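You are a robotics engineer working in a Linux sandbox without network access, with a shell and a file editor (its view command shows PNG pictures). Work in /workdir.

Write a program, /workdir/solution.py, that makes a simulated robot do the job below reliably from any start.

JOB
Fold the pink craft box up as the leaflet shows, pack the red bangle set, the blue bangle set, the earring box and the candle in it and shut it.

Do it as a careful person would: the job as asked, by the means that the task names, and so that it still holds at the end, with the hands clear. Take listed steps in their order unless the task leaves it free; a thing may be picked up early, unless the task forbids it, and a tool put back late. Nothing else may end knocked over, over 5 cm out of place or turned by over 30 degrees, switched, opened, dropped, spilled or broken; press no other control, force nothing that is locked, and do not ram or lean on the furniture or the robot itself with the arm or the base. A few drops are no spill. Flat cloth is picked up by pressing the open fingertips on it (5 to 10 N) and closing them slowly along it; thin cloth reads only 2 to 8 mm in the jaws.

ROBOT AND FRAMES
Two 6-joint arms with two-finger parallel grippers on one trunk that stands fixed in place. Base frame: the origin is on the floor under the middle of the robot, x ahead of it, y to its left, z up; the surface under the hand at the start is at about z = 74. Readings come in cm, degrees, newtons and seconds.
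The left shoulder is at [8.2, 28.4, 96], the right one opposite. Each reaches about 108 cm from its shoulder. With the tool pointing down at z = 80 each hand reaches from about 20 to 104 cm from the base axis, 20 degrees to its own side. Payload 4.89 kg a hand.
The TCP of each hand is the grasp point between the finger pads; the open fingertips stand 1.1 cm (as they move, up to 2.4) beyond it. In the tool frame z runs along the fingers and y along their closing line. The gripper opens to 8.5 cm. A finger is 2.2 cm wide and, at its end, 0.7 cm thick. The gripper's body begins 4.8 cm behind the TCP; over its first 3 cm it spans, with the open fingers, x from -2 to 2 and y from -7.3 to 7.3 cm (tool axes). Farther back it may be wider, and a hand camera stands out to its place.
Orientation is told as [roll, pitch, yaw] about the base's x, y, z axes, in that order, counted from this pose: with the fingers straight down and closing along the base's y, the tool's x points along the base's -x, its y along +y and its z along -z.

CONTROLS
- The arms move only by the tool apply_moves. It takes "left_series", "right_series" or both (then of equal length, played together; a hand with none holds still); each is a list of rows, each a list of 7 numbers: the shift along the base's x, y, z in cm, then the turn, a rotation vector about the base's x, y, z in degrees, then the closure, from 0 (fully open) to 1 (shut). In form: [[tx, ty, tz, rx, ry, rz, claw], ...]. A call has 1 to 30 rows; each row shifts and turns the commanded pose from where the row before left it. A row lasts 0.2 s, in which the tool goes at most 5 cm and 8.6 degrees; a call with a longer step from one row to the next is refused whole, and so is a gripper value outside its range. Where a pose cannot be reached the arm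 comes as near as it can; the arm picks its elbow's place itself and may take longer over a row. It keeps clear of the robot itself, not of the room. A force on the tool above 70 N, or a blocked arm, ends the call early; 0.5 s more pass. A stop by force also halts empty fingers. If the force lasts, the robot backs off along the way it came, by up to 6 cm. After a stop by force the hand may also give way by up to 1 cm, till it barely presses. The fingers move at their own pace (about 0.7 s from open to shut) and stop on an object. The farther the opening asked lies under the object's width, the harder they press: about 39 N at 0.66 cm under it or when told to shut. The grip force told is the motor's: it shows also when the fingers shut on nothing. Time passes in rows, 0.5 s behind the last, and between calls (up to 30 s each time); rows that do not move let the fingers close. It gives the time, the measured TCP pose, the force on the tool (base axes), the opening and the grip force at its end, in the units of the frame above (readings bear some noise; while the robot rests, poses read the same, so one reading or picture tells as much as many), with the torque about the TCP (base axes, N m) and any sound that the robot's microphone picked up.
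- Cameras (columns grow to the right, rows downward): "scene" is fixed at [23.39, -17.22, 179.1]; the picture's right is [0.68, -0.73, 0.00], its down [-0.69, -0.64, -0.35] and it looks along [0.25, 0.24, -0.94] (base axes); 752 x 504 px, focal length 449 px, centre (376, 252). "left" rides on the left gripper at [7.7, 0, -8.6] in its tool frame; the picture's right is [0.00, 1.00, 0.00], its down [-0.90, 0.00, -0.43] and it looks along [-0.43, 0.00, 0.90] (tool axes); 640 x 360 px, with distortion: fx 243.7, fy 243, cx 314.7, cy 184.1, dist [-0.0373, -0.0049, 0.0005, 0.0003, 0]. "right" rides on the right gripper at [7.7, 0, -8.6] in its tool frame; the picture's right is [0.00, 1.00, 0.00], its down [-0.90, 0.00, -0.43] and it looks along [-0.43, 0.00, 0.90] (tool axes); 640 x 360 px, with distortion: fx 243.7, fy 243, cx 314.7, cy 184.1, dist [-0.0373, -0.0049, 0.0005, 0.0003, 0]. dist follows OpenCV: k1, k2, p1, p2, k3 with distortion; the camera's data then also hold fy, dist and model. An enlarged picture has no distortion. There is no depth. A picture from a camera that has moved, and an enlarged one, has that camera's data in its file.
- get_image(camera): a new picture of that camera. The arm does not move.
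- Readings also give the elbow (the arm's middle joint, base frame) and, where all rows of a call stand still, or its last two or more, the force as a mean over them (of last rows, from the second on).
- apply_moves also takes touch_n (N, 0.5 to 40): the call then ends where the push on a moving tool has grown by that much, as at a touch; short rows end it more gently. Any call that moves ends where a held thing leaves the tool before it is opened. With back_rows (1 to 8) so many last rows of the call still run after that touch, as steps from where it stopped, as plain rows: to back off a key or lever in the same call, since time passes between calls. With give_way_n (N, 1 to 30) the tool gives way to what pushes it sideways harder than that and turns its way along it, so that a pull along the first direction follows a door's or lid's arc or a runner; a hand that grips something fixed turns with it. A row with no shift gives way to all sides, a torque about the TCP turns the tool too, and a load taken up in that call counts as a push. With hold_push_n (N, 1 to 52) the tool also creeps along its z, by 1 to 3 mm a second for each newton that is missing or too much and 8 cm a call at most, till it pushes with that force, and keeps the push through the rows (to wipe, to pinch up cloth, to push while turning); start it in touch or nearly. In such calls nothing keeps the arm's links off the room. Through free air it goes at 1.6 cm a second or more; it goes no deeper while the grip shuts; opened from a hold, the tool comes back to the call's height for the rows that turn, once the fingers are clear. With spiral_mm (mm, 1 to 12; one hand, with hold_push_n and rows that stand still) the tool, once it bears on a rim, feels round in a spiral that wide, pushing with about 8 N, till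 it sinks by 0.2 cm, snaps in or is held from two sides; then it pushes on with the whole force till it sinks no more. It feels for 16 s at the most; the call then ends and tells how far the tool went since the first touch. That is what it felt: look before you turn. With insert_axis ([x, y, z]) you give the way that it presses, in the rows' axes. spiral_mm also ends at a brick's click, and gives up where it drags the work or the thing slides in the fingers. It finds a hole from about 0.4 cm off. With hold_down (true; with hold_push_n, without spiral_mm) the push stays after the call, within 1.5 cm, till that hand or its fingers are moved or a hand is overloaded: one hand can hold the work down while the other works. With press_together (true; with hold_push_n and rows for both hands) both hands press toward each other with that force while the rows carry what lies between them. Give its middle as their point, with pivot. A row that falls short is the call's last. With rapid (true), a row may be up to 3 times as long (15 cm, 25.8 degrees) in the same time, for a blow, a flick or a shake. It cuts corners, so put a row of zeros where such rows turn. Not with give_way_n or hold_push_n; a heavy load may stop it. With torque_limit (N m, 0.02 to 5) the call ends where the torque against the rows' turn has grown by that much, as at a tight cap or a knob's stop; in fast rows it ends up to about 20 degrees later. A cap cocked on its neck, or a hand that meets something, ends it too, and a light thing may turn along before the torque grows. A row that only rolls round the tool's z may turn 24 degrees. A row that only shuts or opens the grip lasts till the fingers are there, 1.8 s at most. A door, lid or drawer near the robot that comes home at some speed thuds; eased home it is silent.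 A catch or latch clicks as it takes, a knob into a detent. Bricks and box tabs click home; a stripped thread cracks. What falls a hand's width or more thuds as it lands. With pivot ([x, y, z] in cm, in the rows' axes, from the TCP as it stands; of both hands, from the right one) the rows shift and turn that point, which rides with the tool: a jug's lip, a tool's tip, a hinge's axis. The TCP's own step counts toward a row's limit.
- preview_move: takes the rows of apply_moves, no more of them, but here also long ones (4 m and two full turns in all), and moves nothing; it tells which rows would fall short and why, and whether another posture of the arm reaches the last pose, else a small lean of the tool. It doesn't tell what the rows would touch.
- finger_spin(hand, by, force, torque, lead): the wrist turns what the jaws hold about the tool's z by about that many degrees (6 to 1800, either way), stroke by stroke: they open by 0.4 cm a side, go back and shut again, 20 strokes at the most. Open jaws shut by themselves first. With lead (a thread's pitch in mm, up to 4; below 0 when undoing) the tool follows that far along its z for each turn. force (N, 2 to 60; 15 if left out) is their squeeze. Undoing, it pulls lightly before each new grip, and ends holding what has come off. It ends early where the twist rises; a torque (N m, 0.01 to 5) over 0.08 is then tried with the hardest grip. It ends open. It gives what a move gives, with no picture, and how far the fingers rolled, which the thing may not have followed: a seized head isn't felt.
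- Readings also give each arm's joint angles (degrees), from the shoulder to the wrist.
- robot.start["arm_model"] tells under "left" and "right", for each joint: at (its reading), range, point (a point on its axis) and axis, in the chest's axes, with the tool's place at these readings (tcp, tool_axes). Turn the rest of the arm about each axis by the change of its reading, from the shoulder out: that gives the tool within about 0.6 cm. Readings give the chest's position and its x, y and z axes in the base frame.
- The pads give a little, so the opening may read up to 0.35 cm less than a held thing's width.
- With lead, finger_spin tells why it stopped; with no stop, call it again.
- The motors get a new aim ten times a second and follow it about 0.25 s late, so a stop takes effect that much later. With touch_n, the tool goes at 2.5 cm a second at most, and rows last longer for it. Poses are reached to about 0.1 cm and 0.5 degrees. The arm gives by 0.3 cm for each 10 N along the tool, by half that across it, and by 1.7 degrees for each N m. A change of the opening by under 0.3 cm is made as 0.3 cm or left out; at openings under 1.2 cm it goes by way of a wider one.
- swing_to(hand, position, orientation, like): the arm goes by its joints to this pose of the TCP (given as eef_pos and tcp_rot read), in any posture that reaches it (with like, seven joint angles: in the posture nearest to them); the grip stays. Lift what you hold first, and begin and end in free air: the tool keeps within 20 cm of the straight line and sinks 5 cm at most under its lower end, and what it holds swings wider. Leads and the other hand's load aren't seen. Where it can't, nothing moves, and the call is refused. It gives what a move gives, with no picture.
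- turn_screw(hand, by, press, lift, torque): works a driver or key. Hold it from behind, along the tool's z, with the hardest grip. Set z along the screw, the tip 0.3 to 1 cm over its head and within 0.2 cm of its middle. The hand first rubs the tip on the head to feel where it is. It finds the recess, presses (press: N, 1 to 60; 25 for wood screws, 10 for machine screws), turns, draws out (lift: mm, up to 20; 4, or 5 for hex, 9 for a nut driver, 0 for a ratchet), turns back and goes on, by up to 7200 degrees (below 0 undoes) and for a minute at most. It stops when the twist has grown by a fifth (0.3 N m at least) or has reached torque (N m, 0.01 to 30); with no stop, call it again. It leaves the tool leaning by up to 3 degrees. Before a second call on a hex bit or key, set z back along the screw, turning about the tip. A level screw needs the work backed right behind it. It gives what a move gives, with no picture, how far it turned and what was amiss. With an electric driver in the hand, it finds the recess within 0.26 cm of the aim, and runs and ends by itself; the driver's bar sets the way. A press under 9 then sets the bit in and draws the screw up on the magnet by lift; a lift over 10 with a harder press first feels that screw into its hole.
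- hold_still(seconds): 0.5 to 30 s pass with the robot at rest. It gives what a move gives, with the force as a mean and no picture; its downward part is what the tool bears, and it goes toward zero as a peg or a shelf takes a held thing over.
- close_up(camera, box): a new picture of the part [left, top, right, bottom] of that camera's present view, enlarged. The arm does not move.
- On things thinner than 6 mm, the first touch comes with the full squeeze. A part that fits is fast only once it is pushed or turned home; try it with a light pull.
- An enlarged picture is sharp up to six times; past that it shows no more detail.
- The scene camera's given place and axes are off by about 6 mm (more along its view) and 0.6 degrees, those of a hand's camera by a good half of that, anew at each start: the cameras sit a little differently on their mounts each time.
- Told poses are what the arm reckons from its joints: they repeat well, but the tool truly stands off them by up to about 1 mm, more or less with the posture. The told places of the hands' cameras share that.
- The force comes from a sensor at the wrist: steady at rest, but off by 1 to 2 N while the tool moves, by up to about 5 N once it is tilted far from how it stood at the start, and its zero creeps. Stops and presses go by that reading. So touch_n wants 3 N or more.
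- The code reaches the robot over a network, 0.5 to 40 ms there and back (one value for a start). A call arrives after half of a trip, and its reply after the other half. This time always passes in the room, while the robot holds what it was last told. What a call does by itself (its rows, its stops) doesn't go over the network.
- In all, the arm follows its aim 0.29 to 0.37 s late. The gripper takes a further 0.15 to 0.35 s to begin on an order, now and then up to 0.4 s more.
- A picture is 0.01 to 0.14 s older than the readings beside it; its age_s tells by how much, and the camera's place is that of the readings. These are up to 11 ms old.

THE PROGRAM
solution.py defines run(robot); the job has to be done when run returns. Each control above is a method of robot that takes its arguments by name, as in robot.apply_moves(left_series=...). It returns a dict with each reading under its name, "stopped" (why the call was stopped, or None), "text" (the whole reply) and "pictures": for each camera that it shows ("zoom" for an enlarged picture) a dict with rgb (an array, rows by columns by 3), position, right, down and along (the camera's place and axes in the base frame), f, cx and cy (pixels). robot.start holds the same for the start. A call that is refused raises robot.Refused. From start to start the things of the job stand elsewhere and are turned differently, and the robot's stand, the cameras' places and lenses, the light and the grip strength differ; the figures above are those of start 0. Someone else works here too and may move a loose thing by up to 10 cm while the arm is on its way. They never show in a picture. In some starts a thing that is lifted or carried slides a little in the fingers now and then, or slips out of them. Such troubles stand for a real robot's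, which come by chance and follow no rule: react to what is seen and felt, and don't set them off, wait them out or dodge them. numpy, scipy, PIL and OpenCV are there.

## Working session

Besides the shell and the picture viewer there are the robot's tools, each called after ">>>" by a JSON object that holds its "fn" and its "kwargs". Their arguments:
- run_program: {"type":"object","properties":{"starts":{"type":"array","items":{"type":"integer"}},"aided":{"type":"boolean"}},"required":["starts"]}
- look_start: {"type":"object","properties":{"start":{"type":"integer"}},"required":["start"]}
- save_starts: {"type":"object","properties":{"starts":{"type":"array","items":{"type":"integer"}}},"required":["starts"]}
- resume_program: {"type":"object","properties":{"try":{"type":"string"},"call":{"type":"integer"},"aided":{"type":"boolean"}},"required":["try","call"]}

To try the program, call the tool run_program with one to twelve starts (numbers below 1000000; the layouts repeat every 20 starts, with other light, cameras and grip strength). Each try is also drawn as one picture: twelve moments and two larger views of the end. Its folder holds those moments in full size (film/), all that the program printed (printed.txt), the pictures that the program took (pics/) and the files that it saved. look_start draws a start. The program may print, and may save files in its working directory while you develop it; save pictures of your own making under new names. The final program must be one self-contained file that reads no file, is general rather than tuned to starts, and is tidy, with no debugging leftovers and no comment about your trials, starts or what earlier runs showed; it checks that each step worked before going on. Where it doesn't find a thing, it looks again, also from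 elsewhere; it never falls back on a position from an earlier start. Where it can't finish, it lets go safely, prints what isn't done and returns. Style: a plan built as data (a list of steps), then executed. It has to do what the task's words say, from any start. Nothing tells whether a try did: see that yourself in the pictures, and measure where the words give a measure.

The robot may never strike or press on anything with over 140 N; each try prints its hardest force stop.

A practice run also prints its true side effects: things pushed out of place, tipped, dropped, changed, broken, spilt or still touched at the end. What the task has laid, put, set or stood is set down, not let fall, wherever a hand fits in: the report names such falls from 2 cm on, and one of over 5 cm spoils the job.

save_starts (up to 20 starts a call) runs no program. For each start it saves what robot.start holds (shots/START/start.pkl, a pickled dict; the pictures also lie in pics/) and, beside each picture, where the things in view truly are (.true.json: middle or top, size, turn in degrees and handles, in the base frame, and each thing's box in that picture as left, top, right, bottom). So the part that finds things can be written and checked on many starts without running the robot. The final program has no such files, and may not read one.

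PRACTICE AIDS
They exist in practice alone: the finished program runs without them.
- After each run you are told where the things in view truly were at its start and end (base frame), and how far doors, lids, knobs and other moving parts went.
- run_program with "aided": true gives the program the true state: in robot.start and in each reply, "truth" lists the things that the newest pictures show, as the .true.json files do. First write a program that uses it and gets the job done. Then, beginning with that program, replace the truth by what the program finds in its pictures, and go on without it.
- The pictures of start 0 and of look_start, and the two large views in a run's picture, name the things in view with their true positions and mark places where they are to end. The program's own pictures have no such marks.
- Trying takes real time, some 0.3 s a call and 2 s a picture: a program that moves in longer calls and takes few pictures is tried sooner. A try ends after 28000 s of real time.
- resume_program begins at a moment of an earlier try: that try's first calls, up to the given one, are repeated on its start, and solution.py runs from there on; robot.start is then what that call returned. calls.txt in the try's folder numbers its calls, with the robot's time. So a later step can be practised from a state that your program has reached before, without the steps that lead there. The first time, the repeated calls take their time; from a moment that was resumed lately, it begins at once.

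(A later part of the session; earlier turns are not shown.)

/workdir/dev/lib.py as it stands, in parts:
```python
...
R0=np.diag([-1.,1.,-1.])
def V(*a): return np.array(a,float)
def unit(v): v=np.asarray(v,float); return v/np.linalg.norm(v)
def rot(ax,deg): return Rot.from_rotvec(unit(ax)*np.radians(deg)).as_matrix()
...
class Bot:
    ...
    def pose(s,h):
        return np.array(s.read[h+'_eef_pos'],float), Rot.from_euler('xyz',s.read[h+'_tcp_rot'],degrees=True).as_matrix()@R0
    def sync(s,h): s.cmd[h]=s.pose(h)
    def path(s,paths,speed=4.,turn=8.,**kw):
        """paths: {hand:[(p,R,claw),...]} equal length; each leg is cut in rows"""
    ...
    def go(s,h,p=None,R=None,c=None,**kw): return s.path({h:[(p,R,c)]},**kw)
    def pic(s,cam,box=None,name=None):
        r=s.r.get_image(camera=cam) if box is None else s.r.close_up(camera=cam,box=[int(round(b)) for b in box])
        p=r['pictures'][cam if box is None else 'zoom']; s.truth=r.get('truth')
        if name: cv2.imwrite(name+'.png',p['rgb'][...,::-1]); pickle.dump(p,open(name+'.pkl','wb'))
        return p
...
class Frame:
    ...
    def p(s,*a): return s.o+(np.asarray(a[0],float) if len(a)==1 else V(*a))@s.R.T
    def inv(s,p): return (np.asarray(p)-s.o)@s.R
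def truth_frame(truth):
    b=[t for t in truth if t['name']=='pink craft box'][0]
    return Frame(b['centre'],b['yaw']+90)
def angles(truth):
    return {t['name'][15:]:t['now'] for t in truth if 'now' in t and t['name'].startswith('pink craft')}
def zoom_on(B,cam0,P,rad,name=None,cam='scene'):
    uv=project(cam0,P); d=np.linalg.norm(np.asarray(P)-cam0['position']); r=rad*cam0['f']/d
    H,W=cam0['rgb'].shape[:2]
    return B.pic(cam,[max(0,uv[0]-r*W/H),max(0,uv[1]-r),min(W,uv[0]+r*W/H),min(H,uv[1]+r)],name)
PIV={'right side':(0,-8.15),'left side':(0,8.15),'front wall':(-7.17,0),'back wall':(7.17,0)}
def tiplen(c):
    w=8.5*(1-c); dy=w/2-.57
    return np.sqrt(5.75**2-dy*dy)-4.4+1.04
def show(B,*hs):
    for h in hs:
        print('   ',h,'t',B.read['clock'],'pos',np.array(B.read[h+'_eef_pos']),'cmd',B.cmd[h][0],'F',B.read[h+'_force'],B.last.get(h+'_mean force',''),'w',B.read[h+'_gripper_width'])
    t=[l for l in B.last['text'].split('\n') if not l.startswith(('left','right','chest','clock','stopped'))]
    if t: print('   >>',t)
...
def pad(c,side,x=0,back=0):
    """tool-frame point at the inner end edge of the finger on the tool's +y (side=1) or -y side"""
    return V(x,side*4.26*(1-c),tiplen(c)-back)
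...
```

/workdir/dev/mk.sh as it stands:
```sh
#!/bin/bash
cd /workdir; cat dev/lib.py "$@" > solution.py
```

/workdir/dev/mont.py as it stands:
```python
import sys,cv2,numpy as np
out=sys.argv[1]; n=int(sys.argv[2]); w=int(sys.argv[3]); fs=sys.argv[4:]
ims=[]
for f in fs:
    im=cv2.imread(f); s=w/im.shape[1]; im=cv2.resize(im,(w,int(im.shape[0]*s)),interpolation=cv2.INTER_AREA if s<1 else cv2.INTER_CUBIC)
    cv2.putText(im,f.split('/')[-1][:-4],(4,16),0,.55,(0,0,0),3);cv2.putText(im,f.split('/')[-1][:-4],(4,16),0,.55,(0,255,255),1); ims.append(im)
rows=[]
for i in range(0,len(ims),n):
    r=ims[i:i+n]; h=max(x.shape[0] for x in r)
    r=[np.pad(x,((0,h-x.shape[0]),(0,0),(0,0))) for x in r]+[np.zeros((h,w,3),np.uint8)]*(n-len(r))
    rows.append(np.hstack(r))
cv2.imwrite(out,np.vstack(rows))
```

View /workdir/pics/m.png

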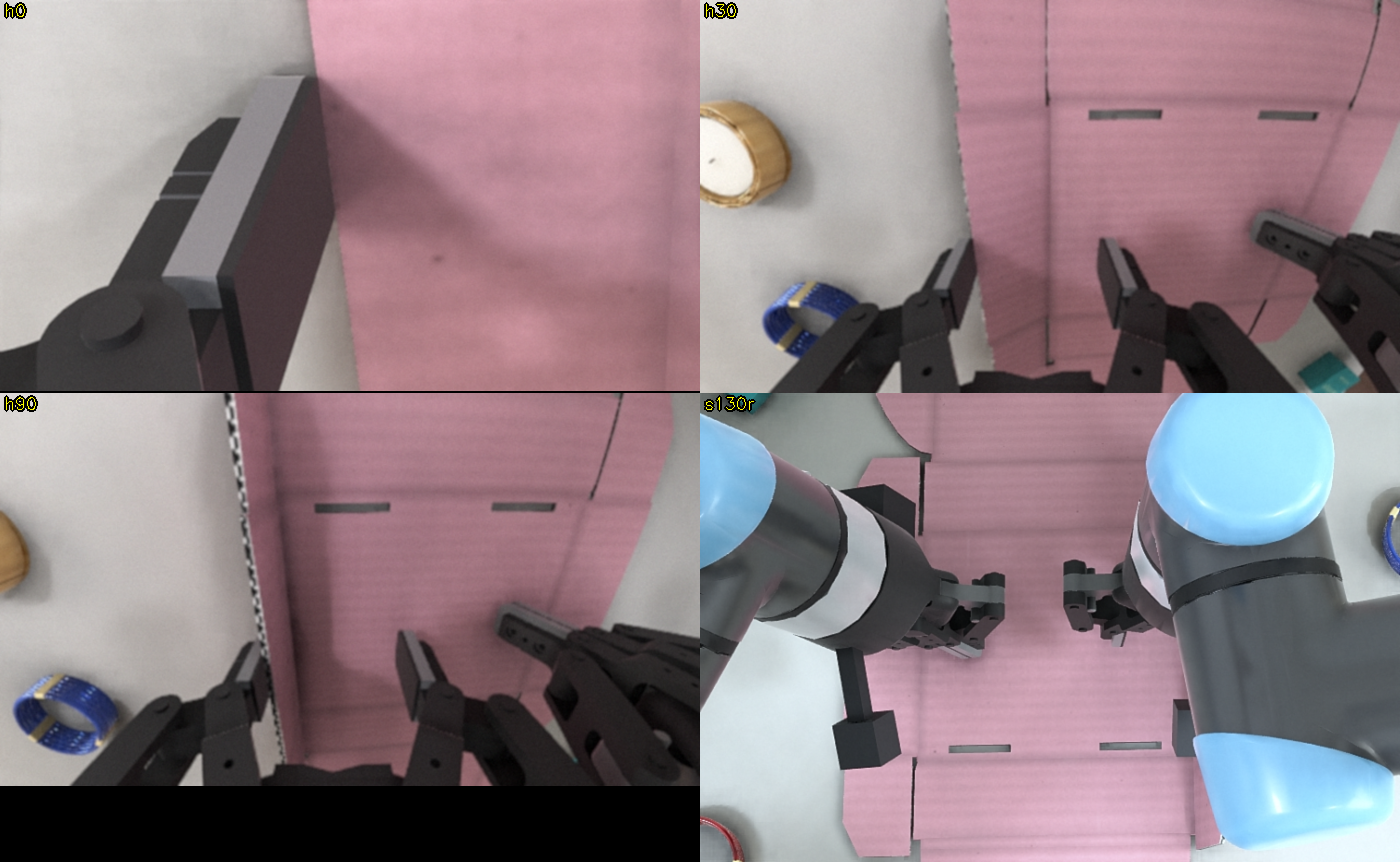

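```bash
cd /workdir; cat runs/011_start5/calls.txt | sed -n 36,46p; cat > dev/e4.py <<'E'
def run(robot):
    B=Bot(robot); F=Frame([49.9,-9.0],3); B.sc=dict(position=V(25.92,-15.1,169.58))
    B.sc=B.pic('scene')
    RR=F.R@rot(X,4.5)@R0
    c=.3
    B.claw['right']=c
    T=lambda v,z,R=RR: F.p(0,v,z)-R@pad(c,-1)
    def ang(tag):
        B.pic('right'); print(tag,angles(B.truth).get('right side'),B.read['clock'])
    def rel(tag):
        B.go('right',T(-9,6),speed=2);B.go('right',T(-13.5,6),speed=2); ang(tag+' rest')
    def fold(a,hold=0,r=3.3):
        B.go('right',T(-13.5,1),speed=2)
        P=[]
        for b in np.linspace(50,a,6):
            b=np.radians(b); rr=r if b>np.pi/2 else 3.3
            P.append((T(-8.15-rr*np.cos(b)-.15*np.sin(b),.15+rr*np.sin(b)-.15*np.cos(b)),None,None))
        B.path({'right':P},speed=.7); B.path({'right':[(None,None,None)]*4}); show(B,'right'); ang(f'fold {a}')
        if hold: robot.hold_still(seconds=hold); B.path({'right':[(None,None,None)]*4}); show(B,'right')
        rel(f'{a}')
    fold(90); fold(90); fold(90,30); fold(120); fold(120); fold(140); fold(160); fold(160,30)
    robot.hold_still(seconds=30); ang('later')
E
dev/mk.sh dev/e4.py
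```

```text
36 37.1 s apply_moves
37 38.5 s apply_moves
38 38.5 s get_image
39 39.8 s apply_moves
40 39.8 s close_up
41 50.3 s hold_still
42 50.4 s close_up
43 51.8 s apply_moves
44 53.8 s apply_moves
45 53.8 s close_up
46 55.3 s apply_moves
```

>>> {"fn": "resume_program", "kwargs": {"try": "runs/011_start5", "call": 39, "aided": true}}

```text
start 5: the program ran to its end; ended at 200 s after 63 calls; force stops 0; side effects: craft box is still touched; picture: runs/012_start5/film.png
truly, at the start (base frame, cm): pink craft box middle [49.8, -9.0, 74.1], turned -87.0 degrees; bangle set middle [35.6, 11.1, 74.9], turned -89.0 degrees; pink craft box inside top [50.0, -9.0, 74.3], turned -87.0 degrees; bangle set middle [57.1, -31.7, 74.9], turned 58.0 degrees; earring box middle [67.0, 12.1, 74.9], turned -125.0 degrees; candle middle [45.9, -32.7, 74.9], turned 6.0 degrees; pearl coil middle [60.6, -48.4, 74.5], turned 170.0 degrees; pink craft box left back ear middle [58.5, 1.9, 74.1], turned to 0.0 degrees (shut 90.0, open 0.0); pink craft box left lid wing middle [67.8, 1.4, 74.1], turned to 0.0 degrees (shut 90.0, open 0.0); pearl coil middle [54.0, -48.4, 74.5], turned 40.0 degrees; pink craft box left side middle [49.2, 1.4, 74.1], turned to 0.0 degrees (shut 90.0, open 0.0); pearl coil middle [60.6, -55.0, 74.5], turned -80.0 degrees; pearl coil middle [54.0, -55.0, 74.5], turned -150.0 degrees; pearl coil middle [47.4, -48.4, 74.5], turned 110.0 degrees; pink craft box right back ear middle [59.8, -18.8, 74.1], turned to 0.0 degrees (shut 90.0, open 0.0); pink craft box back wall middle [59.2, -8.5, 74.1], turned to -0.0 degrees (shut 90.0, open 0.0)
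truly, at the end (base frame, cm): pink craft box middle [50.1, -8.9, 74.1], turned -86.0 degrees; bangle set middle [35.6, 11.1, 74.9], turned -89.0 degrees; pink craft box inside top [50.2, -8.9, 74.3], turned -86.0 degrees; bangle set middle [57.1, -31.7, 74.9], turned 58.0 degrees; earring box middle [67.0, 12.1, 74.9], turned -125.0 degrees; candle middle [45.9, -32.7, 74.9], turned 6.0 degrees; pink craft box left side middle [49.4, 1.5, 74.2], turned to 0.3 degrees (shut 90.0, open 0.0); pink craft box right side middle [50.6, -17.3, 76.4], turned to 84.2 degrees (shut 90.0, open 0.0); pink craft box left back ear middle [58.8, 2.0, 74.2], turned to 0.2 degrees (shut 90.0, open 0.0); pink craft box left front ear middle [39.8, 0.9, 74.2], turned to 0.0 degrees (shut 90.0, open 0.0); pink craft box back wall middle [59.5, -8.3, 74.1], turned to 0.2 degrees (shut 90.0, open 0.0); pink craft box right back ear middle [59.9, -16.7, 76.4], turned to -0.1 degrees (shut 90.0, open 0.0); pink craft box front wall middle [40.6, -9.5, 74.2], turned to 0.1 degrees (shut 90.0, open 0.0); pink craft box right front ear middle [40.9, -17.9, 76.4], turned to -0.1 degrees (shut 90.0, open 0.0); pink craft box wall top middle [38.1, -9.6, 74.2], turned to -0.0 degrees (shut 90.0, open 0.0); pink craft box inner wall middle [35.5, -9.8, 74.2], turned to -0.0 degrees (shut 90.0, open 0.0)
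truly, parts that move: pink craft box left back ear turns from 90 (shut) to 0 (open) degrees: 0 at the start, 0 to 0.2 on the way, 0.2 at the end; pink craft box left lid wing turns from 90 (shut) to 0 (open) degrees: 0 at the start, 0 to 0 on the way, 0 at the end; pink craft box left side turns from 90 (shut) to 0 (open) degrees: 0 at the start, 0 to 0.3 on the way, 0.3 at the end; pink craft box right back ear turns from 90 (shut) to 0 (open) degrees: 0 at the start, -14.3 to 0 on the way, -0.1 at the end; pink craft box back wall turns from 90 (shut) to 0 (open) degrees: -0 at the start, -0 to 0.2 on the way, 0.2 at the end; pink craft box right side turns from 90 (shut) to 0 (open) degrees: 0 at the start, 0 to 141.4 on the way, 84.2 at the end; pink craft box right front ear turns from 90 (shut) to 0 (open) degrees: -0 at the start, -14.3 to -0 on the way, -0.1 at the end; pink craft box left front ear turns from 90 (shut) to 0 (open) degrees: -0 at the start, -0 to -0 on the way, 0 at the end
    right t 44.8 pos [ 50.27 -14.51  79.63] cmd [ 50.19 -14.47  79.54] F [0.0, -4.5, 1.5] [-0.13, -4.67, 1.38] w 6.0
fold 90 87.3 44.8
90 rest 45.1 47.0
    right t 52.2 pos [ 50.24 -14.53  79.49] cmd [ 50.19 -14.47  79.54] F [-2.4, -4.9, -0.4] [-2.23, -4.78, -0.24] w 6.0
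fold 90 87.1 52.2
90 rest 47.7 54.5
    right t 59.7 pos [ 50.25 -14.54  79.51] cmd [ 50.19 -14.47  79.54] F [0.1, -4.1, 0.3] [0.48, -3.91, 0.38] w 6.0
fold 90 87.0 59.7
    right t 91.6 pos [ 50.26 -14.54  79.52] cmd [ 50.19 -14.47  79.54] F [0.5, -3.7, 0.5] [0.49, -3.81, 0.5] w 6.0
90 rest 50.5 93.8
    right t 100.0 pos [ 50.23 -12.86  79.22] cmd [ 50.1  -12.8   79.17] F [-1.1, -4.1, 2.2] [-1.1, -4.13, 2.01] w 6.0
fold 120 115.9 100.0
120 rest 61.0 102.3
    right t 108.5 pos [ 50.24 -12.84  79.23] cmd [ 50.1  -12.8   79.17] F [1.0, -4.3, 1.8] [0.95, -4.27, 1.59] w 6.0
fold 120 116.1 108.5
120 rest 64.8 111.5
    right t 117.8 pos [ 50.27 -12.22  78.82] cmd [ 50.05 -11.89  78.48] F [-1.6, -17.0, 9.8] [-1.6, -16.99, 9.68] w 5.97
fold 140 131.1 117.8
140 rest 72.2 120.3
    right t 126.5 pos [ 50.3  -11.86  78.35] cmd [ 50.02 -11.27  77.51] F [-2.7, -26.1, 23.6] [-2.77, -26.35, 24.06] w 6.04
fold 160 141.4 126.5
160 rest 78.8 129.2
    right t 135.4 pos [ 50.36 -11.85  78.36] cmd [ 50.02 -11.27  77.51] F [-1.9, -26.4, 23.0] [-2.34, -26.78, 23.36] w 6.04
fold 160 141.1 135.4
    right t 167.3 pos [ 50.39 -11.8   78.35] cmd [ 50.02 -11.27  77.51] F [-1.0, -24.3, 22.1] [-1.17, -24.47, 22.09] w 6.04
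160 rest 84.2 169.9
later 84.2 169.9
```

```bash
cd /workdir; cat >> dev/lib.py <<'E'
def fitF(B,F):
    """box frame from the truth"""
    A=[];P=[]
    for t in B.truth:
        n=t['name'][15:]
        if n in PIV: A.append(PIV[n]);P.append(t['pivot'][:2])
        if t['name']=='pink craft box': A.append((0,0));P.append(t['centre'][:2])
    if len(A)<3: print('no fit');return F
    A=np.array(A);P=np.array(P);a=A-A.mean(0);p=P-P.mean(0)
    y=np.arctan2((a[:,0]*p[:,1]-a[:,1]*p[:,0]).sum(),(a*p).sum());R=rot(Z,np.degrees(y))[:2,:2]
    return Frame(P.mean(0)-R@A.mean(0),np.degrees(y))
def look(B,name=None,at=(0,0,2),rad=14):
    zoom_on(B,B.sc,B.F.p(*at),rad,name); B.F=fitF(B,B.F)
    b=[t for t in B.truth if t['name']=='pink craft box']
    print(name,{k.replace('right ','R').replace('left ','L'):v for k,v in angles(B.truth).items() if abs(v)>.5},B.F.o[:2],round(B.F.yaw,1),[t['tilt'] for t in b])
def ori(B,yaw=0,lean=(0,0,0),deg=0):
    """tool turned by yaw in the box frame, its body leaning towards lean"""
    R=rot(Z,yaw)@R0
    if deg: R=rot(np.cross(Z,unit(lean)),deg)@R
    return B.F.R@R
def at(B,p,R,off): return B.F.p(V(*p))-R@off
TIP=V(0,0,tiplen(1))
def tip(B,h,off=TIP):
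    p,R=B.pose(h); return B.F.inv(p+R@off)
def rest(B,h,n=3): return B.path({h:[(None,None,None)]*n})
def press(B,h,u,v,R,n=30,z=.3):
    B.go(h,at(B,(u,v,7),R,TIP),R,1)
    B.go(h,at(B,(u,v,z+1.2),R,TIP),speed=2.5)
    B.go(h,at(B,(u,v,z-1),R,TIP),speed=.3,touch_n=4)
    B.path({h:[(None,None,None)]*6},hold_push_n=n,hold_down=True,insert_axis=[0,0,-1]); show(B,h)
def up(B,h,dz=8):
    B.sync(h); B.go(h,B.cmd[h][0]+V(0,0,dz),speed=2); B.sync(h)
def arc(H,e,r,th,n=0):
    t=np.radians(th); e=V(*e)
    return V(*H)+r*(np.cos(t)*e+np.sin(t)*Z)+n*(np.sin(t)*e-np.cos(t)*Z)
def pry(B,h,H,e,L,yaw,top=50,pre=.55):
    c=.3; R=ori(B,yaw,e,4.5); side=np.sign((B.F.R@V(*e))@R[:,1]); off=pad(c,side)
    out=arc(H,e,L+.8,0); out[2]=0
    B.go(h,at(B,out+7*Z,R,off),R,c)
    B.go(h,at(B,out+.7*Z,R,off),speed=2.5)
    B.go(h,at(B,out-.5*Z,R,off),speed=.15,touch_n=3)
    z=tip(B,h,off)[2]-.03; H=V(H[0],H[1],z); print('table',z)
    B.go(h,at(B,out+z*Z,R,off))
    B.go(h,at(B,arc(H,e,L-pre+.1,0),R,off),speed=.3); show(B,h)
    B.path({h:[(at(B,arc(H,e,L-pre+.1,t),R,off),None,None) for t in np.arange(3,top+1,3)]}); show(B,h)
    B.go(h,at(B,arc(H,e,L+1.2,top-10),R,off),speed=.6)
def push(B,h,H,e,L,yaw,top,start=20,lean=15,wait=0):
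    R=ori(B,yaw,e,lean); side=-np.sign((B.F.R@V(*e))@R[:,1]); off=V(0,side*.7,tiplen(1))
    r=L-1.1
    B.go(h,at(B,arc(H,e,L+1.5,0)+3.5*Z,R,off),R,1); rest(B,h)
    B.go(h,at(B,arc(H,e,L+1.,0)+.4*Z,R,off),speed=1)
    P=[]
    for t in np.arange(start,top+.1,5):
        if t<90: p=arc(H,e,L,t,.15)-1.1*Z*min(1,t/30)
        else: p=arc(H,e,r,t,.15)
        P.append((at(B,p,R,off),None,None))
    B.path({h:P},speed=.6); rest(B,h,3+int(wait*5)); show(B,h)
    return R,off,r
def unpush(B,h,H,e,R,off,r,top):
    P=[(at(B,arc(H,e,r,t,.15),R,off),None,None) for t in np.arange(top,top*.5,-10)]
    B.path({h:P}); B.go(h,at(B,arc(H,e,r,top*.5,1.5),R,off),speed=1)
    B.go(h,B.cmd[h][0]+5*Z,speed=2)
def ear(B,h,su,sv,wall,top=150,r=4.):
    """fold the ear at the corner su,sv inwards"""
    w=np.radians(wall); upv=V(0,sv*np.cos(w),np.sin(w)); inn=V(0,-sv*np.sin(w),np.cos(w)); d0=V(su,0,0)
    H=V(su*6.85,sv*8.15,.15)+2.2*upv
    R=ori(B,0,(0,sv,0),90-wall)
    def P(t,gap=0):
        t=np.radians(t); d=np.cos(t)*d0+np.sin(t)*inn; n=np.sin(t)*d0-np.cos(t)*inn
        return H+r*d+n*(.15+gap+1.1*abs(np.sin(t))+.75*abs(np.cos(t)))
    B.go(h,at(B,P(0,1)+5*Z,R,TIP),R,1); B.go(h,at(B,P(0,1),R,TIP),speed=2)
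    B.path({h:[(at(B,P(t),R,TIP),None,None) for t in np.arange(0,top+1,7.5)]}); rest(B,h,5); show(B,h)
    look(B,f'ear{su}{sv}')
    B.path({h:[(at(B,P(t),R,TIP),None,None) for t in np.arange(top,60,-15)]})
    B.go(h,B.cmd[h][0]+6*Z,speed=2)
def begin(robot):
    B=Bot(robot); B.sc=B.pic('scene'); B.F=truth_frame(B.truth); return B
E
cat > dev/e5.py <<'E'
def run(robot):
    B=begin(robot); look(B)
    for h,o,sv in (('right','left',-1),('left','right',1)):
        B.go(h,B.F.p(0,sv*18,14),ori(B),1)
        press(B,o,0,-sv*4.5,ori(B,0,(0,-sv,0),22),32)
        H=(0,sv*8.15,.15); e=(0,sv,0)
        look(B)
        pry(B,h,H,e,4.55,0); look(B)
        R,off,r=push(B,h,H,e,4.55,0,130,wait=2); look(B,'over')
        unpush(B,h,H,e,R,off,r,130); look(B)
        for su in (-1,1): ear(B,h,su,sv,72,165); look(B)
        up(B,h,4); B.go(h,B.F.p(0,sv*22,16),ori(B)); up(B,o,10)
    B.go('right',B.F.p(0,-22,16),ori(B)); look(B,'end')
E
dev/mk.sh dev/e5.py
```

```text
(no output)
```

>>> {"fn": "run_program", "kwargs": {"starts": [5], "aided": true}}

```text
start 5: the program ran to its end; ended at 140 s after 90 calls; force stops 0; side effects: none; picture: runs/013_start5/film.png
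truly, at the start (base frame, cm): pink craft box middle [49.8, -9.0, 74.1], turned -87.0 degrees; bangle set middle [35.6, 11.1, 74.9], turned -89.0 degrees; pink craft box inside top [50.0, -9.0, 74.3], turned -87.0 degrees; bangle set middle [57.1, -31.7, 74.9], turned 58.0 degrees; earring box middle [67.0, 12.1, 74.9], turned -125.0 degrees; candle middle [45.9, -32.7, 74.9], turned 6.0 degrees; pearl coil middle [60.6, -48.4, 74.5], turned 170.0 degrees; pink craft box left back ear middle [58.5, 1.9, 74.1], turned to 0.0 degrees (shut 90.0, open 0.0); pink craft box left lid wing middle [67.8, 1.4, 74.1], turned to 0.0 degrees (shut 90.0, open 0.0); pearl coil middle [54.0, -48.4, 74.5], turned 40.0 degrees; pink craft box left side middle [49.2, 1.4, 74.1], turned to 0.0 degrees (shut 90.0, open 0.0); pearl coil middle [60.6, -55.0, 74.5], turned -80.0 degrees; pearl coil middle [54.0, -55.0, 74.5], turned -150.0 degrees; pearl coil middle [47.4, -48.4, 74.5], turned 110.0 degrees; pink craft box right back ear middle [59.8, -18.8, 74.1], turned to 0.0 degrees (shut 90.0, open 0.0); pink craft box back wall middle [59.2, -8.5, 74.1], turned to -0.0 degrees (shut 90.0, open 0.0)
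truly, at the end (base frame, cm): pink craft box middle [50.1, -9.0, 74.1], turned -86.0 degrees; bangle set middle [35.6, 11.1, 74.9], turned -89.0 degrees; pink craft box inside top [50.3, -9.0, 74.3], turned -86.0 degrees; bangle set middle [57.1, -31.7, 74.9], turned 58.0 degrees; earring box middle [67.0, 12.1, 74.9], turned -125.0 degrees; candle middle [45.9, -32.7, 74.9], turned 6.0 degrees; pink craft box right side middle [50.8, -18.3, 76.1], turned to 59.7 degrees (shut 90.0, open 0.0); pink craft box left side middle [49.4, 0.2, 76.1], turned to 61.3 degrees (shut 90.0, open 0.0); pink craft box right back ear middle [57.4, -15.5, 77.4], turned to 91.1 degrees (shut 90.0, open 0.0); pink craft box right front ear middle [43.9, -16.3, 77.5], turned to 90.5 degrees (shut 90.0, open 0.0); pink craft box left back ear middle [56.3, -1.5, 77.3], turned to 92.5 degrees (shut 90.0, open 0.0); pink craft box left front ear middle [42.8, -2.8, 77.5], turned to 90.3 degrees (shut 90.0, open 0.0); pearl coil middle [54.0, -48.4, 74.5], turned 40.0 degrees; pearl coil middle [47.4, -48.4, 74.5], turned 110.0 degrees; pearl coil middle [60.6, -48.4, 74.5], turned 170.0 degrees; pearl coil middle [40.8, -48.4, 74.5], turned -50.0 degrees
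truly, parts that move: pink craft box left back ear turns from 90 (shut) to 0 (open) degrees: 0 at the start, -1.1 to 164.8 on the way, 92.5 at the end; pink craft box left lid wing turns from 90 (shut) to 0 (open) degrees: 0 at the start, 0 to 0 on the way, -0 at the end; pink craft box left side turns from 90 (shut) to 0 (open) degrees: 0 at the start, 0 to 125.9 on the way, 61.3 at the end; pink craft box right back ear turns from 90 (shut) to 0 (open) degrees: 0 at the start, -2.9 to 166.1 on the way, 91.1 at the end; pink craft box back wall turns from 90 (shut) to 0 (open) degrees: -0 at the start, -0 to 0.5 on the way, 0.2 at the end; pink craft box right side turns from 90 (shut) to 0 (open) degrees: 0 at the start, 0 to 126.2 on the way, 59.7 at the end; pink craft box right front ear turns from 90 (shut) to 0 (open) degrees: -0 at the start, -0 to 164.2 on the way, 90.5 at the end; pink craft box front wall turns from 90 (shut) to 0 (open) degrees: -0 at the start, -0 to -0 on the way, 0 at the end
 [0]
    right t 47.9 pos [ 47.16 -16.73  79.03] cmd [ 47.   -16.7   79.15] F [-1.7, 0.4, 0.8] [-1.68, 0.3, 0.93] w 0.0
ear-1-1 {'Rfront ear': 164.2, 'Rside': 62.0} [49.88 -9.04] 3.6 [0]
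None {'Rfront ear': 90.5, 'Rside': 62.0} [49.88 -9.04] 3.6 [0]
    right t 61.0 pos [ 53.79 -16.34  79.07] cmd [ 53.63 -16.33  79.15] F [-1.0, 0.1, 1.2] [-0.84, 0.28, 1.13] w 0.0
ear1-1 {'Rback ear': 165.7, 'Rside': 61.6, 'Rfront ear': 90.5, 'Lback ear': 0.8} [49.92 -8.9 ] 4.9 [0]
None {'Rback ear': 91.1, 'Lback ear': 0.8, 'Rside': 61.5, 'Rfront ear': 90.5} [49.92 -8.9 ] 4.9 [0]
STOP stopped in row 6 (right hand): the force on the tool changed by as muc
    right t 77.2 pos [ 50.41 -14.33  76.52] cmd [ 50.42 -14.31  76.67] F [-8.5, 0.5, 33.5] [-7.05, -0.15, 26.0] w 0.0
None {'Rside': 59.8, 'Rfront ear': 90.5, 'Rback ear': 91.1, 'Lback ear': 0.8} [49.94 -8.9 ] 4.7 [0]
STOP stopped in row 6 (left hand): the force on the tool changed by as much
table 0.09398018747829553
    left t 83.7 pos [49.13  0.75 76.2 ] cmd [49.17  0.49 76.19] F [-1.6, 9.2, 0.8]  w 6.08
    left t 87.5 pos [49.23 -0.58 79.28] cmd [49.28 -0.86 79.23] F [0.6, 9.0, 2.2]  w 6.08
None {'Rside': 59.7, 'Lside': 17.4, 'Rfront ear': 90.5, 'Rback ear': 91.1, 'Lback ear': 0.8} [50.  -8.9] 4.9 [0]
    left t 101.7 pos [49.25 -1.57 79.03] cmd [49.37 -1.59 78.99] F [-0.7, 2.0, 3.7] [-1.1, 2.01, 3.67] w 0.0
over {'Lside': 125.9, 'Rside': 59.7, 'Rfront ear': 90.5, 'Rback ear': 91.1, 'Lback ear': 0.7} [50.04 -8.98] 4.7 [0]
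None {'Rside': 59.7, 'Rfront ear': 90.5, 'Rback ear': 91.1, 'Lside': 70.7, 'Lback ear': 0.7} [50.06 -8.98] 4.7 [0]
    left t 116.0 pos [46.21 -1.76 79.04] cmd [46.17 -1.76 79.15] F [0.2, -0.8, 0.5] [0.09, -0.71, 0.64] w 0.0
ear-11 {'Lfront ear': 164.5, 'Rside': 59.7, 'Lside': 62.9, 'Rfront ear': 90.5, 'Rback ear': 91.1, 'Lback ear': 0.7} [50.08 -8.96] 5.0 [0]
None {'Rside': 59.7, 'Rfront ear': 90.5, 'Rback ear': 91.1, 'Lfront ear': 90.4, 'Lside': 62.4, 'Lback ear': 0.7} [50.08 -8.94] 5.0 [0]
    left t 130.8 pos [52.71 -1.15 79.06] cmd [52.69 -1.17 79.15] F [0.0, -0.4, 0.4] [-0.03, -0.41, 0.47] w 0.0
ear11 {'Lback ear': 164.8, 'Rside': 59.7, 'Lside': 61.3, 'Rback ear': 91.1, 'Rfront ear': 90.5, 'Lfront ear': 90.3} [50.1  -8.98] 4.3 [0]
None {'Rside': 59.7, 'Rback ear': 91.1, 'Rfront ear': 90.5, 'Lback ear': 92.5, 'Lside': 61.3, 'Lfront ear': 90.3} [50.1  -8.98] 4.3 [0]
end {'Rside': 59.7, 'Lside': 61.3, 'Rback ear': 91.1, 'Rfront ear': 90.5, 'Lback ear': 92.5, 'Lfront ear': 90.3} [50.1 -9. ] 4.2 [0]
```

```bash
cd /workdir; d=runs/013_start5; head -14 $d/printed.txt | cut -c1-200; python3 dev/mont.py pics/m.png 2 700 $d/over.png $d/end.png; tail -5 $d/calls.txt; ls -l --time-style=full-iso $d | head -20; ls -l --time-style=full-iso $d/pics | awk '{print $7,$9}' | grep png | head -30
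```

```text
None {} [49.81 -9.02] 3.5 [0]
STOP stopped in row 5 (left hand): the force on the tool changed by as much
    left t 8.9 pos [49.54 -3.71 76.56] cmd [49.58 -3.71 76.72] F [-6.6, 3.6, 31.6] [-5.07, 3.09, 25.09] w 0.0
None {} [49.82 -9.02] 3.4 [0]
STOP stopped in row 7 (right hand): the force on the tool changed by as muc
table 0.08398018747829042
    right t 15.6 pos [ 50.47 -18.7   76.12] cmd [ 50.37 -18.43  76.18] F [-2.6, -8.9, 1.7]  w 6.12
    right t 19.4 pos [ 50.4  -17.37  79.23] cmd [ 50.3  -17.07  79.22] F [0.4, -9.9, 2.8]  w 6.16
None {'Rside': 17.3} [49.84 -9.02] 3.2 [0]
    right t 34.4 pos [ 50.44 -16.44  78.97] cmd [ 50.25 -16.34  78.99] F [-0.1, -3.2, 3.2] [-0.25, -3.1, 3.45] w 0.0
over {'Rside': 126.2} [49.86 -9.02] 3.2 [0]
None {'Rside': 70.8} [49.86 -9.02] 3.2 [0]
    right t 47.9 pos [ 47.16 -16.73  79.03] cmd [ 47.   -16.7   79.15] F [-1.7, 0.4, 0.8] [-1.68, 0.3, 0.93] w 0.0
ear-1-1 {'Rfront ear': 164.2, 'Rside': 62.0} [49.88 -9.04] 3.6 [0]
86 135.1 s apply_moves
87 136.7 s apply_moves
88 138.3 s apply_moves
89 139.8 s apply_moves
90 139.9 s close_up
total 10972
-rw-r--r-- 1 agent agent    1934 1970-01-01 00:00:00.000000000 +0000 calls.txt
-rw-r--r-- 1 agent agent 1137544 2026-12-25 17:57:16.725516403 +0000 ear-1-1.pkl
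-rw-r--r-- 1 agent agent  471587 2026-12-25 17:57:16.717516403 +0000 ear-1-1.png
-rw-r--r-- 1 agent agent 1137544 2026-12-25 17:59:38.480272731 +0000 ear-11.pkl
-rw-r--r-- 1 agent agent  468395 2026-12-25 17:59:38.477516403 +0000 ear-11.png
-rw-r--r-- 1 agent agent 1137544 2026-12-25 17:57:45.468092790 +0000 ear1-1.pkl
-rw-r--r-- 1 agent agent  471114 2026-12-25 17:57:45.465516403 +0000 ear1-1.png
-rw-r--r-- 1 agent agent 1137544 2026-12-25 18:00:13.605136090 +0000 ear11.pkl
-rw-r--r-- 1 agent agent  469252 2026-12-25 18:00:13.601516403 +0000 ear11.png
-rw-r--r-- 1 agent agent 1137544 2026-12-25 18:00:33.339296667 +0000 end.pkl
-rw-r--r-- 1 agent agent  439521 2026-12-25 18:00:33.333516403 +0000 end.png
drwxr-xr-x 2 agent agent    4096 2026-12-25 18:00:46.241516403 +0000 film
-rw-r--r-- 1 agent agent 1557666 1970-01-01 00:00:00.000000000 +0000 film.png
-rw-r--r-- 1 agent agent 1137544 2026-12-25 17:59:05.001516403 +0000 over.pkl
-rw-r--r-- 1 agent agent  477887 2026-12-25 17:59:04.997516403 +0000 over.png
drwxr-xr-x 2 agent agent    4096 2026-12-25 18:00:33.298124565 +0000 pics
-rw-r--r-- 1 agent agent    3287 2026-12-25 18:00:33.339296667 +0000 printed.txt
-rw-r--r-- 1 agent agent    9338 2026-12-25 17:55:38.374005820 +0000 solution.py
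00:00:00.000000000 000_left.png
00:00:00.000000000 000_right.png
00:00:00.000000000 000_scene.png
00:00:00.000000000 001_scene.png
00:00:00.000000000 002_zoom.png
00:00:00.000000000 009_zoom.png
00:00:00.000000000 019_zoom.png
00:00:00.000000000 027_zoom.png
00:00:00.000000000 032_zoom.png
00:00:00.000000000 038_zoom.png
00:00:00.000000000 041_zoom.png
00:00:00.000000000 048_zoom.png
00:00:00.000000000 051_zoom.png
00:00:00.000000000 063_zoom.png
00:00:00.000000000 072_zoom.png
00:00:00.000000000 080_zoom.png
00:00:00.000000000 085_zoom.png
00:00:00.000000000 091_zoom.png
00:00:00.000000000 094_zoom.png
00:00:00.000000000 101_zoom.png
00:00:00.000000000 104_zoom.png
00:00:00.000000000 110_zoom.png
```

View /workdir/pics/m.png

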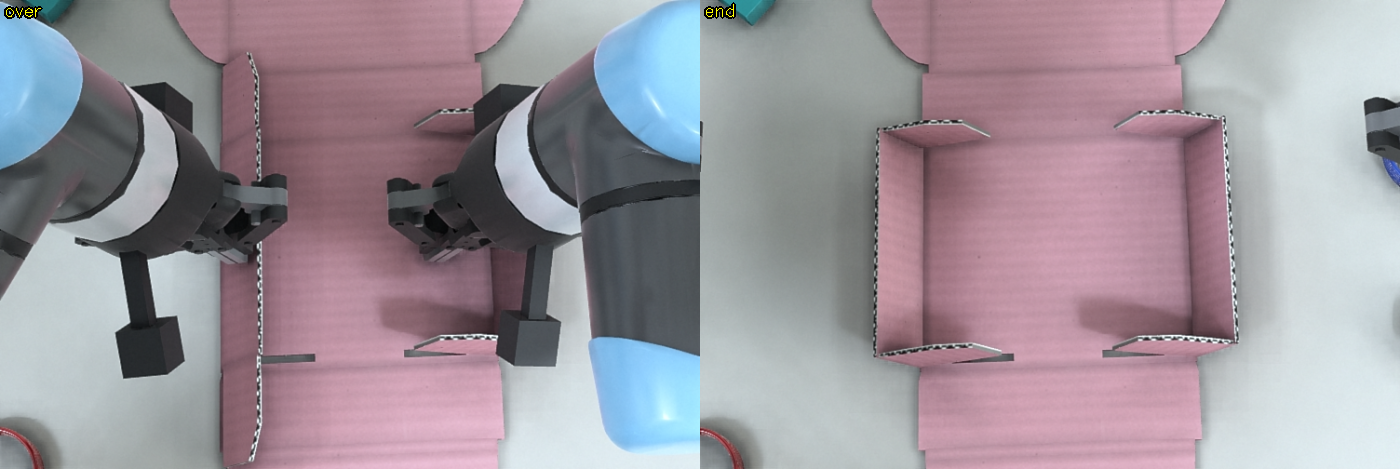

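```bash
cd /workdir; cat >> dev/lib.py <<'E'
def cw(w): return float(np.clip(1-w/8.52,0,1))
def roll_pt(Fa,ph,r,n):
    """point on the inner wall; Fa front angle, ph roll angle"""
    e=V(-1,0,0); H=V(-7.17,0,.15)
    T=arc(H,e,4.55,Fa); I=arc(T,e,.63,Fa+ph/2)
    return arc(I,e,r,Fa+ph,n)
E
cat > dev/e6.py <<'E'
def run(robot):
    B=begin(robot); look(B)
    h,o='right','left'
    # sides up again
    B.path({k:[(at(B,(0,sv*12.5,9),ori(B,0,(0,sv,0),15),TIP),ori(B,0,(0,sv,0),15),1),(at(B,(0,sv*12.5,2.8),ori(B,0,(0,sv,0),15),TIP),None,1)] for k,sv in(('right',-1),('left',1))})
    B.path({k:[(at(B,(0,sv*8.9,3.2),ori(B,0,(0,sv,0),15),TIP),None,1)] for k,sv in(('right',-1),('left',1))},speed=.5); show(B,h,o); look(B)
    B.path({k:[(at(B,(0,sv*11.5,3.2),ori(B,0,(0,sv,0),15),TIP),None,1),(at(B,(0,sv*12.5,10),ori(B,0,(0,sv,0),15),TIP),None,1)] for k,sv in(('right',-1),('left',1))},speed=1.5); look(B)
    B.go(h,B.F.p(-17,-3,12),ori(B,90))
    press(B,o,5.5,0,ori(B,-90,(1,.7,0),22),30)
    e=(-1,0,0)
    pry(B,h,(-12.,0,.15),e,4.65,90); look(B,'pried',at=(-5,0,2))
    R=ori(B,90,e,10); side=np.sign(B.F.R[:,0]@R[:,1]); off=V(0,side*.7,tiplen(1))
    B.go(h,at(B,(-18,0,4),R,off),R,1); rest(B,h); B.go(h,at(B,(-17.6,0,.5),R,off),speed=1)
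    B.path({h:[(at(B,roll_pt(a,25,4.3,.15)-1.1*Z,R,off),None,None) for a in np.arange(0,91,3)]}); show(B,h); look(B,'up',at=(-5,0,2))
    w=3.8; c=cw(w); o2=V(0,side*(w/2+.35),tiplen(c))
    B.go(h,at(B,roll_pt(70,20,3.3,1.),R,o2),None,c); rest(B,h)
    P=[]
    for ph in np.arange(20,125,7.):
        R=ori(B,90,e,np.interp(ph,[20,60,90,120],[10,25,25,12])); P.append((at(B,roll_pt(90,ph,3.3,.45),R,o2),R,None))
    B.path({h:P[:10]},speed=.6); show(B,h); look(B,'r83',at=(-5,0,2)); B.pic(h,name='h83')
    B.path({h:P[10:]},speed=.6); show(B,h); look(B,'r118',at=(-5,0,2)); B.pic(h,name='h118')
    for w,z,a in ((3.2,2.6,8),(2.4,2,4),(1.6,1.6,0),(.8,1.5,0)):
        c=cw(w); R=ori(B,90,e,a)
        B.go(h,at(B,(-7.32,0,z),R,pad(c,-side)),R,c,speed=.4); rest(B,h); show(B,h); B.pic(h,name=f'w{w}'); print(angles(B.truth))
    B.go(h,None,None,cw(3)); rest(B,h); up(B,h,8); look(B,'end',at=(-5,0,2)); B.pic(h,name='hend')
E
dev/mk.sh dev/e6.py
```

```text
(no output)
```

>>> {"fn": "resume_program", "kwargs": {"try": "runs/013_start5", "call": 89, "aided": true}}

```text
start 5: the program ran to its end; ended at 204 s after 51 calls; force stops 0; side effects: craft box is still touched; picture: runs/014_start5/film.png
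truly, at the start (base frame, cm): pink craft box middle [49.8, -9.0, 74.1], turned -87.0 degrees; bangle set middle [35.6, 11.1, 74.9], turned -89.0 degrees; pink craft box inside top [50.0, -9.0, 74.3], turned -87.0 degrees; bangle set middle [57.1, -31.7, 74.9], turned 58.0 degrees; earring box middle [67.0, 12.1, 74.9], turned -125.0 degrees; candle middle [45.9, -32.7, 74.9], turned 6.0 degrees; pearl coil middle [60.6, -48.4, 74.5], turned 170.0 degrees; pink craft box left back ear middle [58.5, 1.9, 74.1], turned to 0.0 degrees (shut 90.0, open 0.0); pink craft box left lid wing middle [67.8, 1.4, 74.1], turned to 0.0 degrees (shut 90.0, open 0.0); pearl coil middle [54.0, -48.4, 74.5], turned 40.0 degrees; pink craft box left side middle [49.2, 1.4, 74.1], turned to 0.0 degrees (shut 90.0, open 0.0); pearl coil middle [60.6, -55.0, 74.5], turned -80.0 degrees; pearl coil middle [54.0, -55.0, 74.5], turned -150.0 degrees; pearl coil middle [47.4, -48.4, 74.5], turned 110.0 degrees; pink craft box right back ear middle [59.8, -18.8, 74.1], turned to 0.0 degrees (shut 90.0, open 0.0); pink craft box back wall middle [59.2, -8.5, 74.1], turned to -0.0 degrees (shut 90.0, open 0.0)
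truly, at the end (base frame, cm): pink craft box middle [50.5, -9.1, 74.1], turned -85.0 degrees; bangle set middle [35.6, 11.1, 74.9], turned -89.0 degrees; pink craft box inside top [50.6, -9.1, 74.3], turned -85.0 degrees; bangle set middle [57.1, -31.7, 74.9], turned 58.0 degrees; earring box middle [67.0, 12.1, 74.9], turned -125.0 degrees; candle middle [45.9, -32.7, 74.9], turned 6.0 degrees; pink craft box back wall middle [59.9, -8.3, 74.1], turned to 0.2 degrees (shut 90.0, open 0.0); pink craft box left back ear middle [56.6, -2.1, 77.1], turned to 92.4 degrees (shut 90.0, open 0.0); pink craft box right back ear middle [57.8, -15.0, 77.1], turned to 91.0 degrees (shut 90.0, open 0.0); pink craft box left side middle [49.7, -0.2, 76.3], turned to 71.0 degrees (shut 90.0, open 0.0); pink craft box left front ear middle [43.2, -3.5, 77.2], turned to 90.2 degrees (shut 90.0, open 0.0); pink craft box right front ear middle [44.2, -15.8, 77.2], turned to 90.4 degrees (shut 90.0, open 0.0); pink craft box right side middle [51.2, -17.9, 76.3], turned to 71.1 degrees (shut 90.0, open 0.0); pink craft box front wall middle [41.1, -9.8, 74.2], turned to -0.0 degrees (shut 90.0, open 0.0); pink craft box lid middle [68.7, -7.6, 74.2], turned to -0.1 degrees (shut 90.0, open 0.0); pink craft box wall top middle [38.5, -10.1, 74.2], turned to 4.4 degrees (shut 90.0, open 0.0)
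truly, parts that move: pink craft box left back ear turns from 90 (shut) to 0 (open) degrees: 0 at the start, -1.1 to 164.8 on the way, 92.4 at the end; pink craft box left lid wing turns from 90 (shut) to 0 (open) degrees: 0 at the start, 0 to 0 on the way, -0 at the end; pink craft box left side turns from 90 (shut) to 0 (open) degrees: 0 at the start, 0 to 125.9 on the way, 71 at the end; pink craft box right back ear turns from 90 (shut) to 0 (open) degrees: 0 at the start, -2.9 to 166.1 on the way, 91 at the end; pink craft box back wall turns from 90 (shut) to 0 (open) degrees: -0 at the start, -0.1 to 0.5 on the way, 0.2 at the end; pink craft box right side turns from 90 (shut) to 0 (open) degrees: 0 at the start, 0 to 126.2 on the way, 71.1 at the end; pink craft box right front ear turns from 90 (shut) to 0 (open) degrees: -0 at the start, -0 to 164.2 on the way, 90.4 at the end; pink craft box front wall turns from 90 (shut) to 0 (open) degrees: -0 at the start, -0 to 3 on the way, -0 at the end
w 6.08
    right t 167.4 pos [ 37.88 -10.06  79.29] cmd [38.22 -9.98 79.28] F [-10.6, -1.8, 3.4]  w 6.16
pried {'inner wall': 0.7, 'Lback ear': 92.5, 'wall top': 4.4, 'Rback ear': 91.1, 'Lfront ear': 90.3, 'Rfront ear': 90.4, 'Lside': 71.0, 'Rside': 71.1} [50.46 -9.06] 4.5 [0]
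    right t 180.2 pos [44.03 -9.64 84.29] cmd [44.03 -9.57 84.38] F [-0.4, -0.8, -0.4]  w 0.0
up {'Lback ear': 92.5, 'Rback ear': 91.0, 'Rfront ear': 90.4, 'Lfront ear': 90.3, 'Lside': 71.0, 'Rside': 71.1, 'wall top': 4.4} [50.46 -9.08] 4.7 [0]
    right t 187.7 pos [43.96 -9.6  81.01] cmd [43.97 -9.61 81.1 ] F [-0.3, -0.9, 0.1]  w 3.8
r83 {'Lback ear': 92.4, 'Rback ear': 91.0, 'Lfront ear': 90.3, 'Rfront ear': 90.4, 'wall top': 4.4, 'Lside': 71.0, 'inner wall': 0.7, 'Rside': 71.1} [50.46 -9.08] 4.7 [0]
    right t 189.4 pos [44.38 -9.53 79.5 ] cmd [44.28 -9.58 79.55] F [-0.9, -0.6, 0.2]  w 3.8
r118 {'Lback ear': 92.4, 'Lfront ear': 90.3, 'Rfront ear': 90.4, 'Rback ear': 91.0, 'wall top': 4.4, 'inner wall': 0.7, 'Lside': 71.0, 'Rside': 71.1} [50.46 -9.08] 4.7 [0]
    right t 192.3 pos [44.46 -9.54 79.  ] cmd [44.42 -9.57 79.1 ] F [0.0, -1.4, -0.2] [0.05, -1.68, -0.17] w 3.19
{'back wall': 0.2, 'front wall': -0.0, 'left back ear': 92.4, 'left front ear': 90.3, 'right front ear': 90.4, 'right back ear': 91.0, 'wall top': 4.4, 'inner wall': 0.7, 'left side': 71.0, 'right side': 71.1}
    right t 194.5 pos [44.26 -9.62 78.37] cmd [44.19 -9.59 78.43] F [-0.1, -0.5, 0.9] [-0.18, -0.47, 0.92] w 2.39
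{'back wall': 0.2, 'front wall': -0.0, 'left back ear': 92.4, 'right front ear': 90.4, 'left front ear': 90.3, 'right back ear': 91.0, 'wall top': 4.4, 'inner wall': 0.7, 'left side': 71.0, 'right side': 71.1}
    right t 196.8 pos [43.95 -9.6  77.91] cmd [43.96 -9.61 77.99] F [-0.3, -0.7, -0.2] [-0.19, -0.65, -0.25] w 1.6
{'back wall': 0.2, 'front wall': -0.0, 'left back ear': 92.4, 'left front ear': 90.3, 'right front ear': 90.4, 'wall top': 4.4, 'right back ear': 91.0, 'inner wall': 0.7, 'left side': 71.0, 'right side': 71.1}
    right t 199.6 pos [43.62 -9.6  77.77] cmd [43.56 -9.64 77.89] F [0.2, -0.4, -0.1] [0.24, -0.49, -0.07] w 0.8
{'back wall': 0.2, 'front wall': -0.0, 'left back ear': 92.4, 'left front ear': 90.3, 'right front ear': 90.4, 'wall top': 4.4, 'right back ear': 91.0, 'inner wall': 0.7, 'left side': 71.0, 'right side': 71.1}
end {'Lback ear': 92.4, 'Rback ear': 91.0, 'Lside': 71.0, 'Lfront ear': 90.2, 'Rfront ear': 90.4, 'Rside': 71.1, 'wall top': 4.4} [50.46 -9.08] 4.7 [0]
```

```bash
cd /workdir; sed -i "s/e,4.65,90); look/e,4.65,90,top=87); look/" dev/e6.py; dev/mk.sh dev/e6.py
```

```text
(no output)
```

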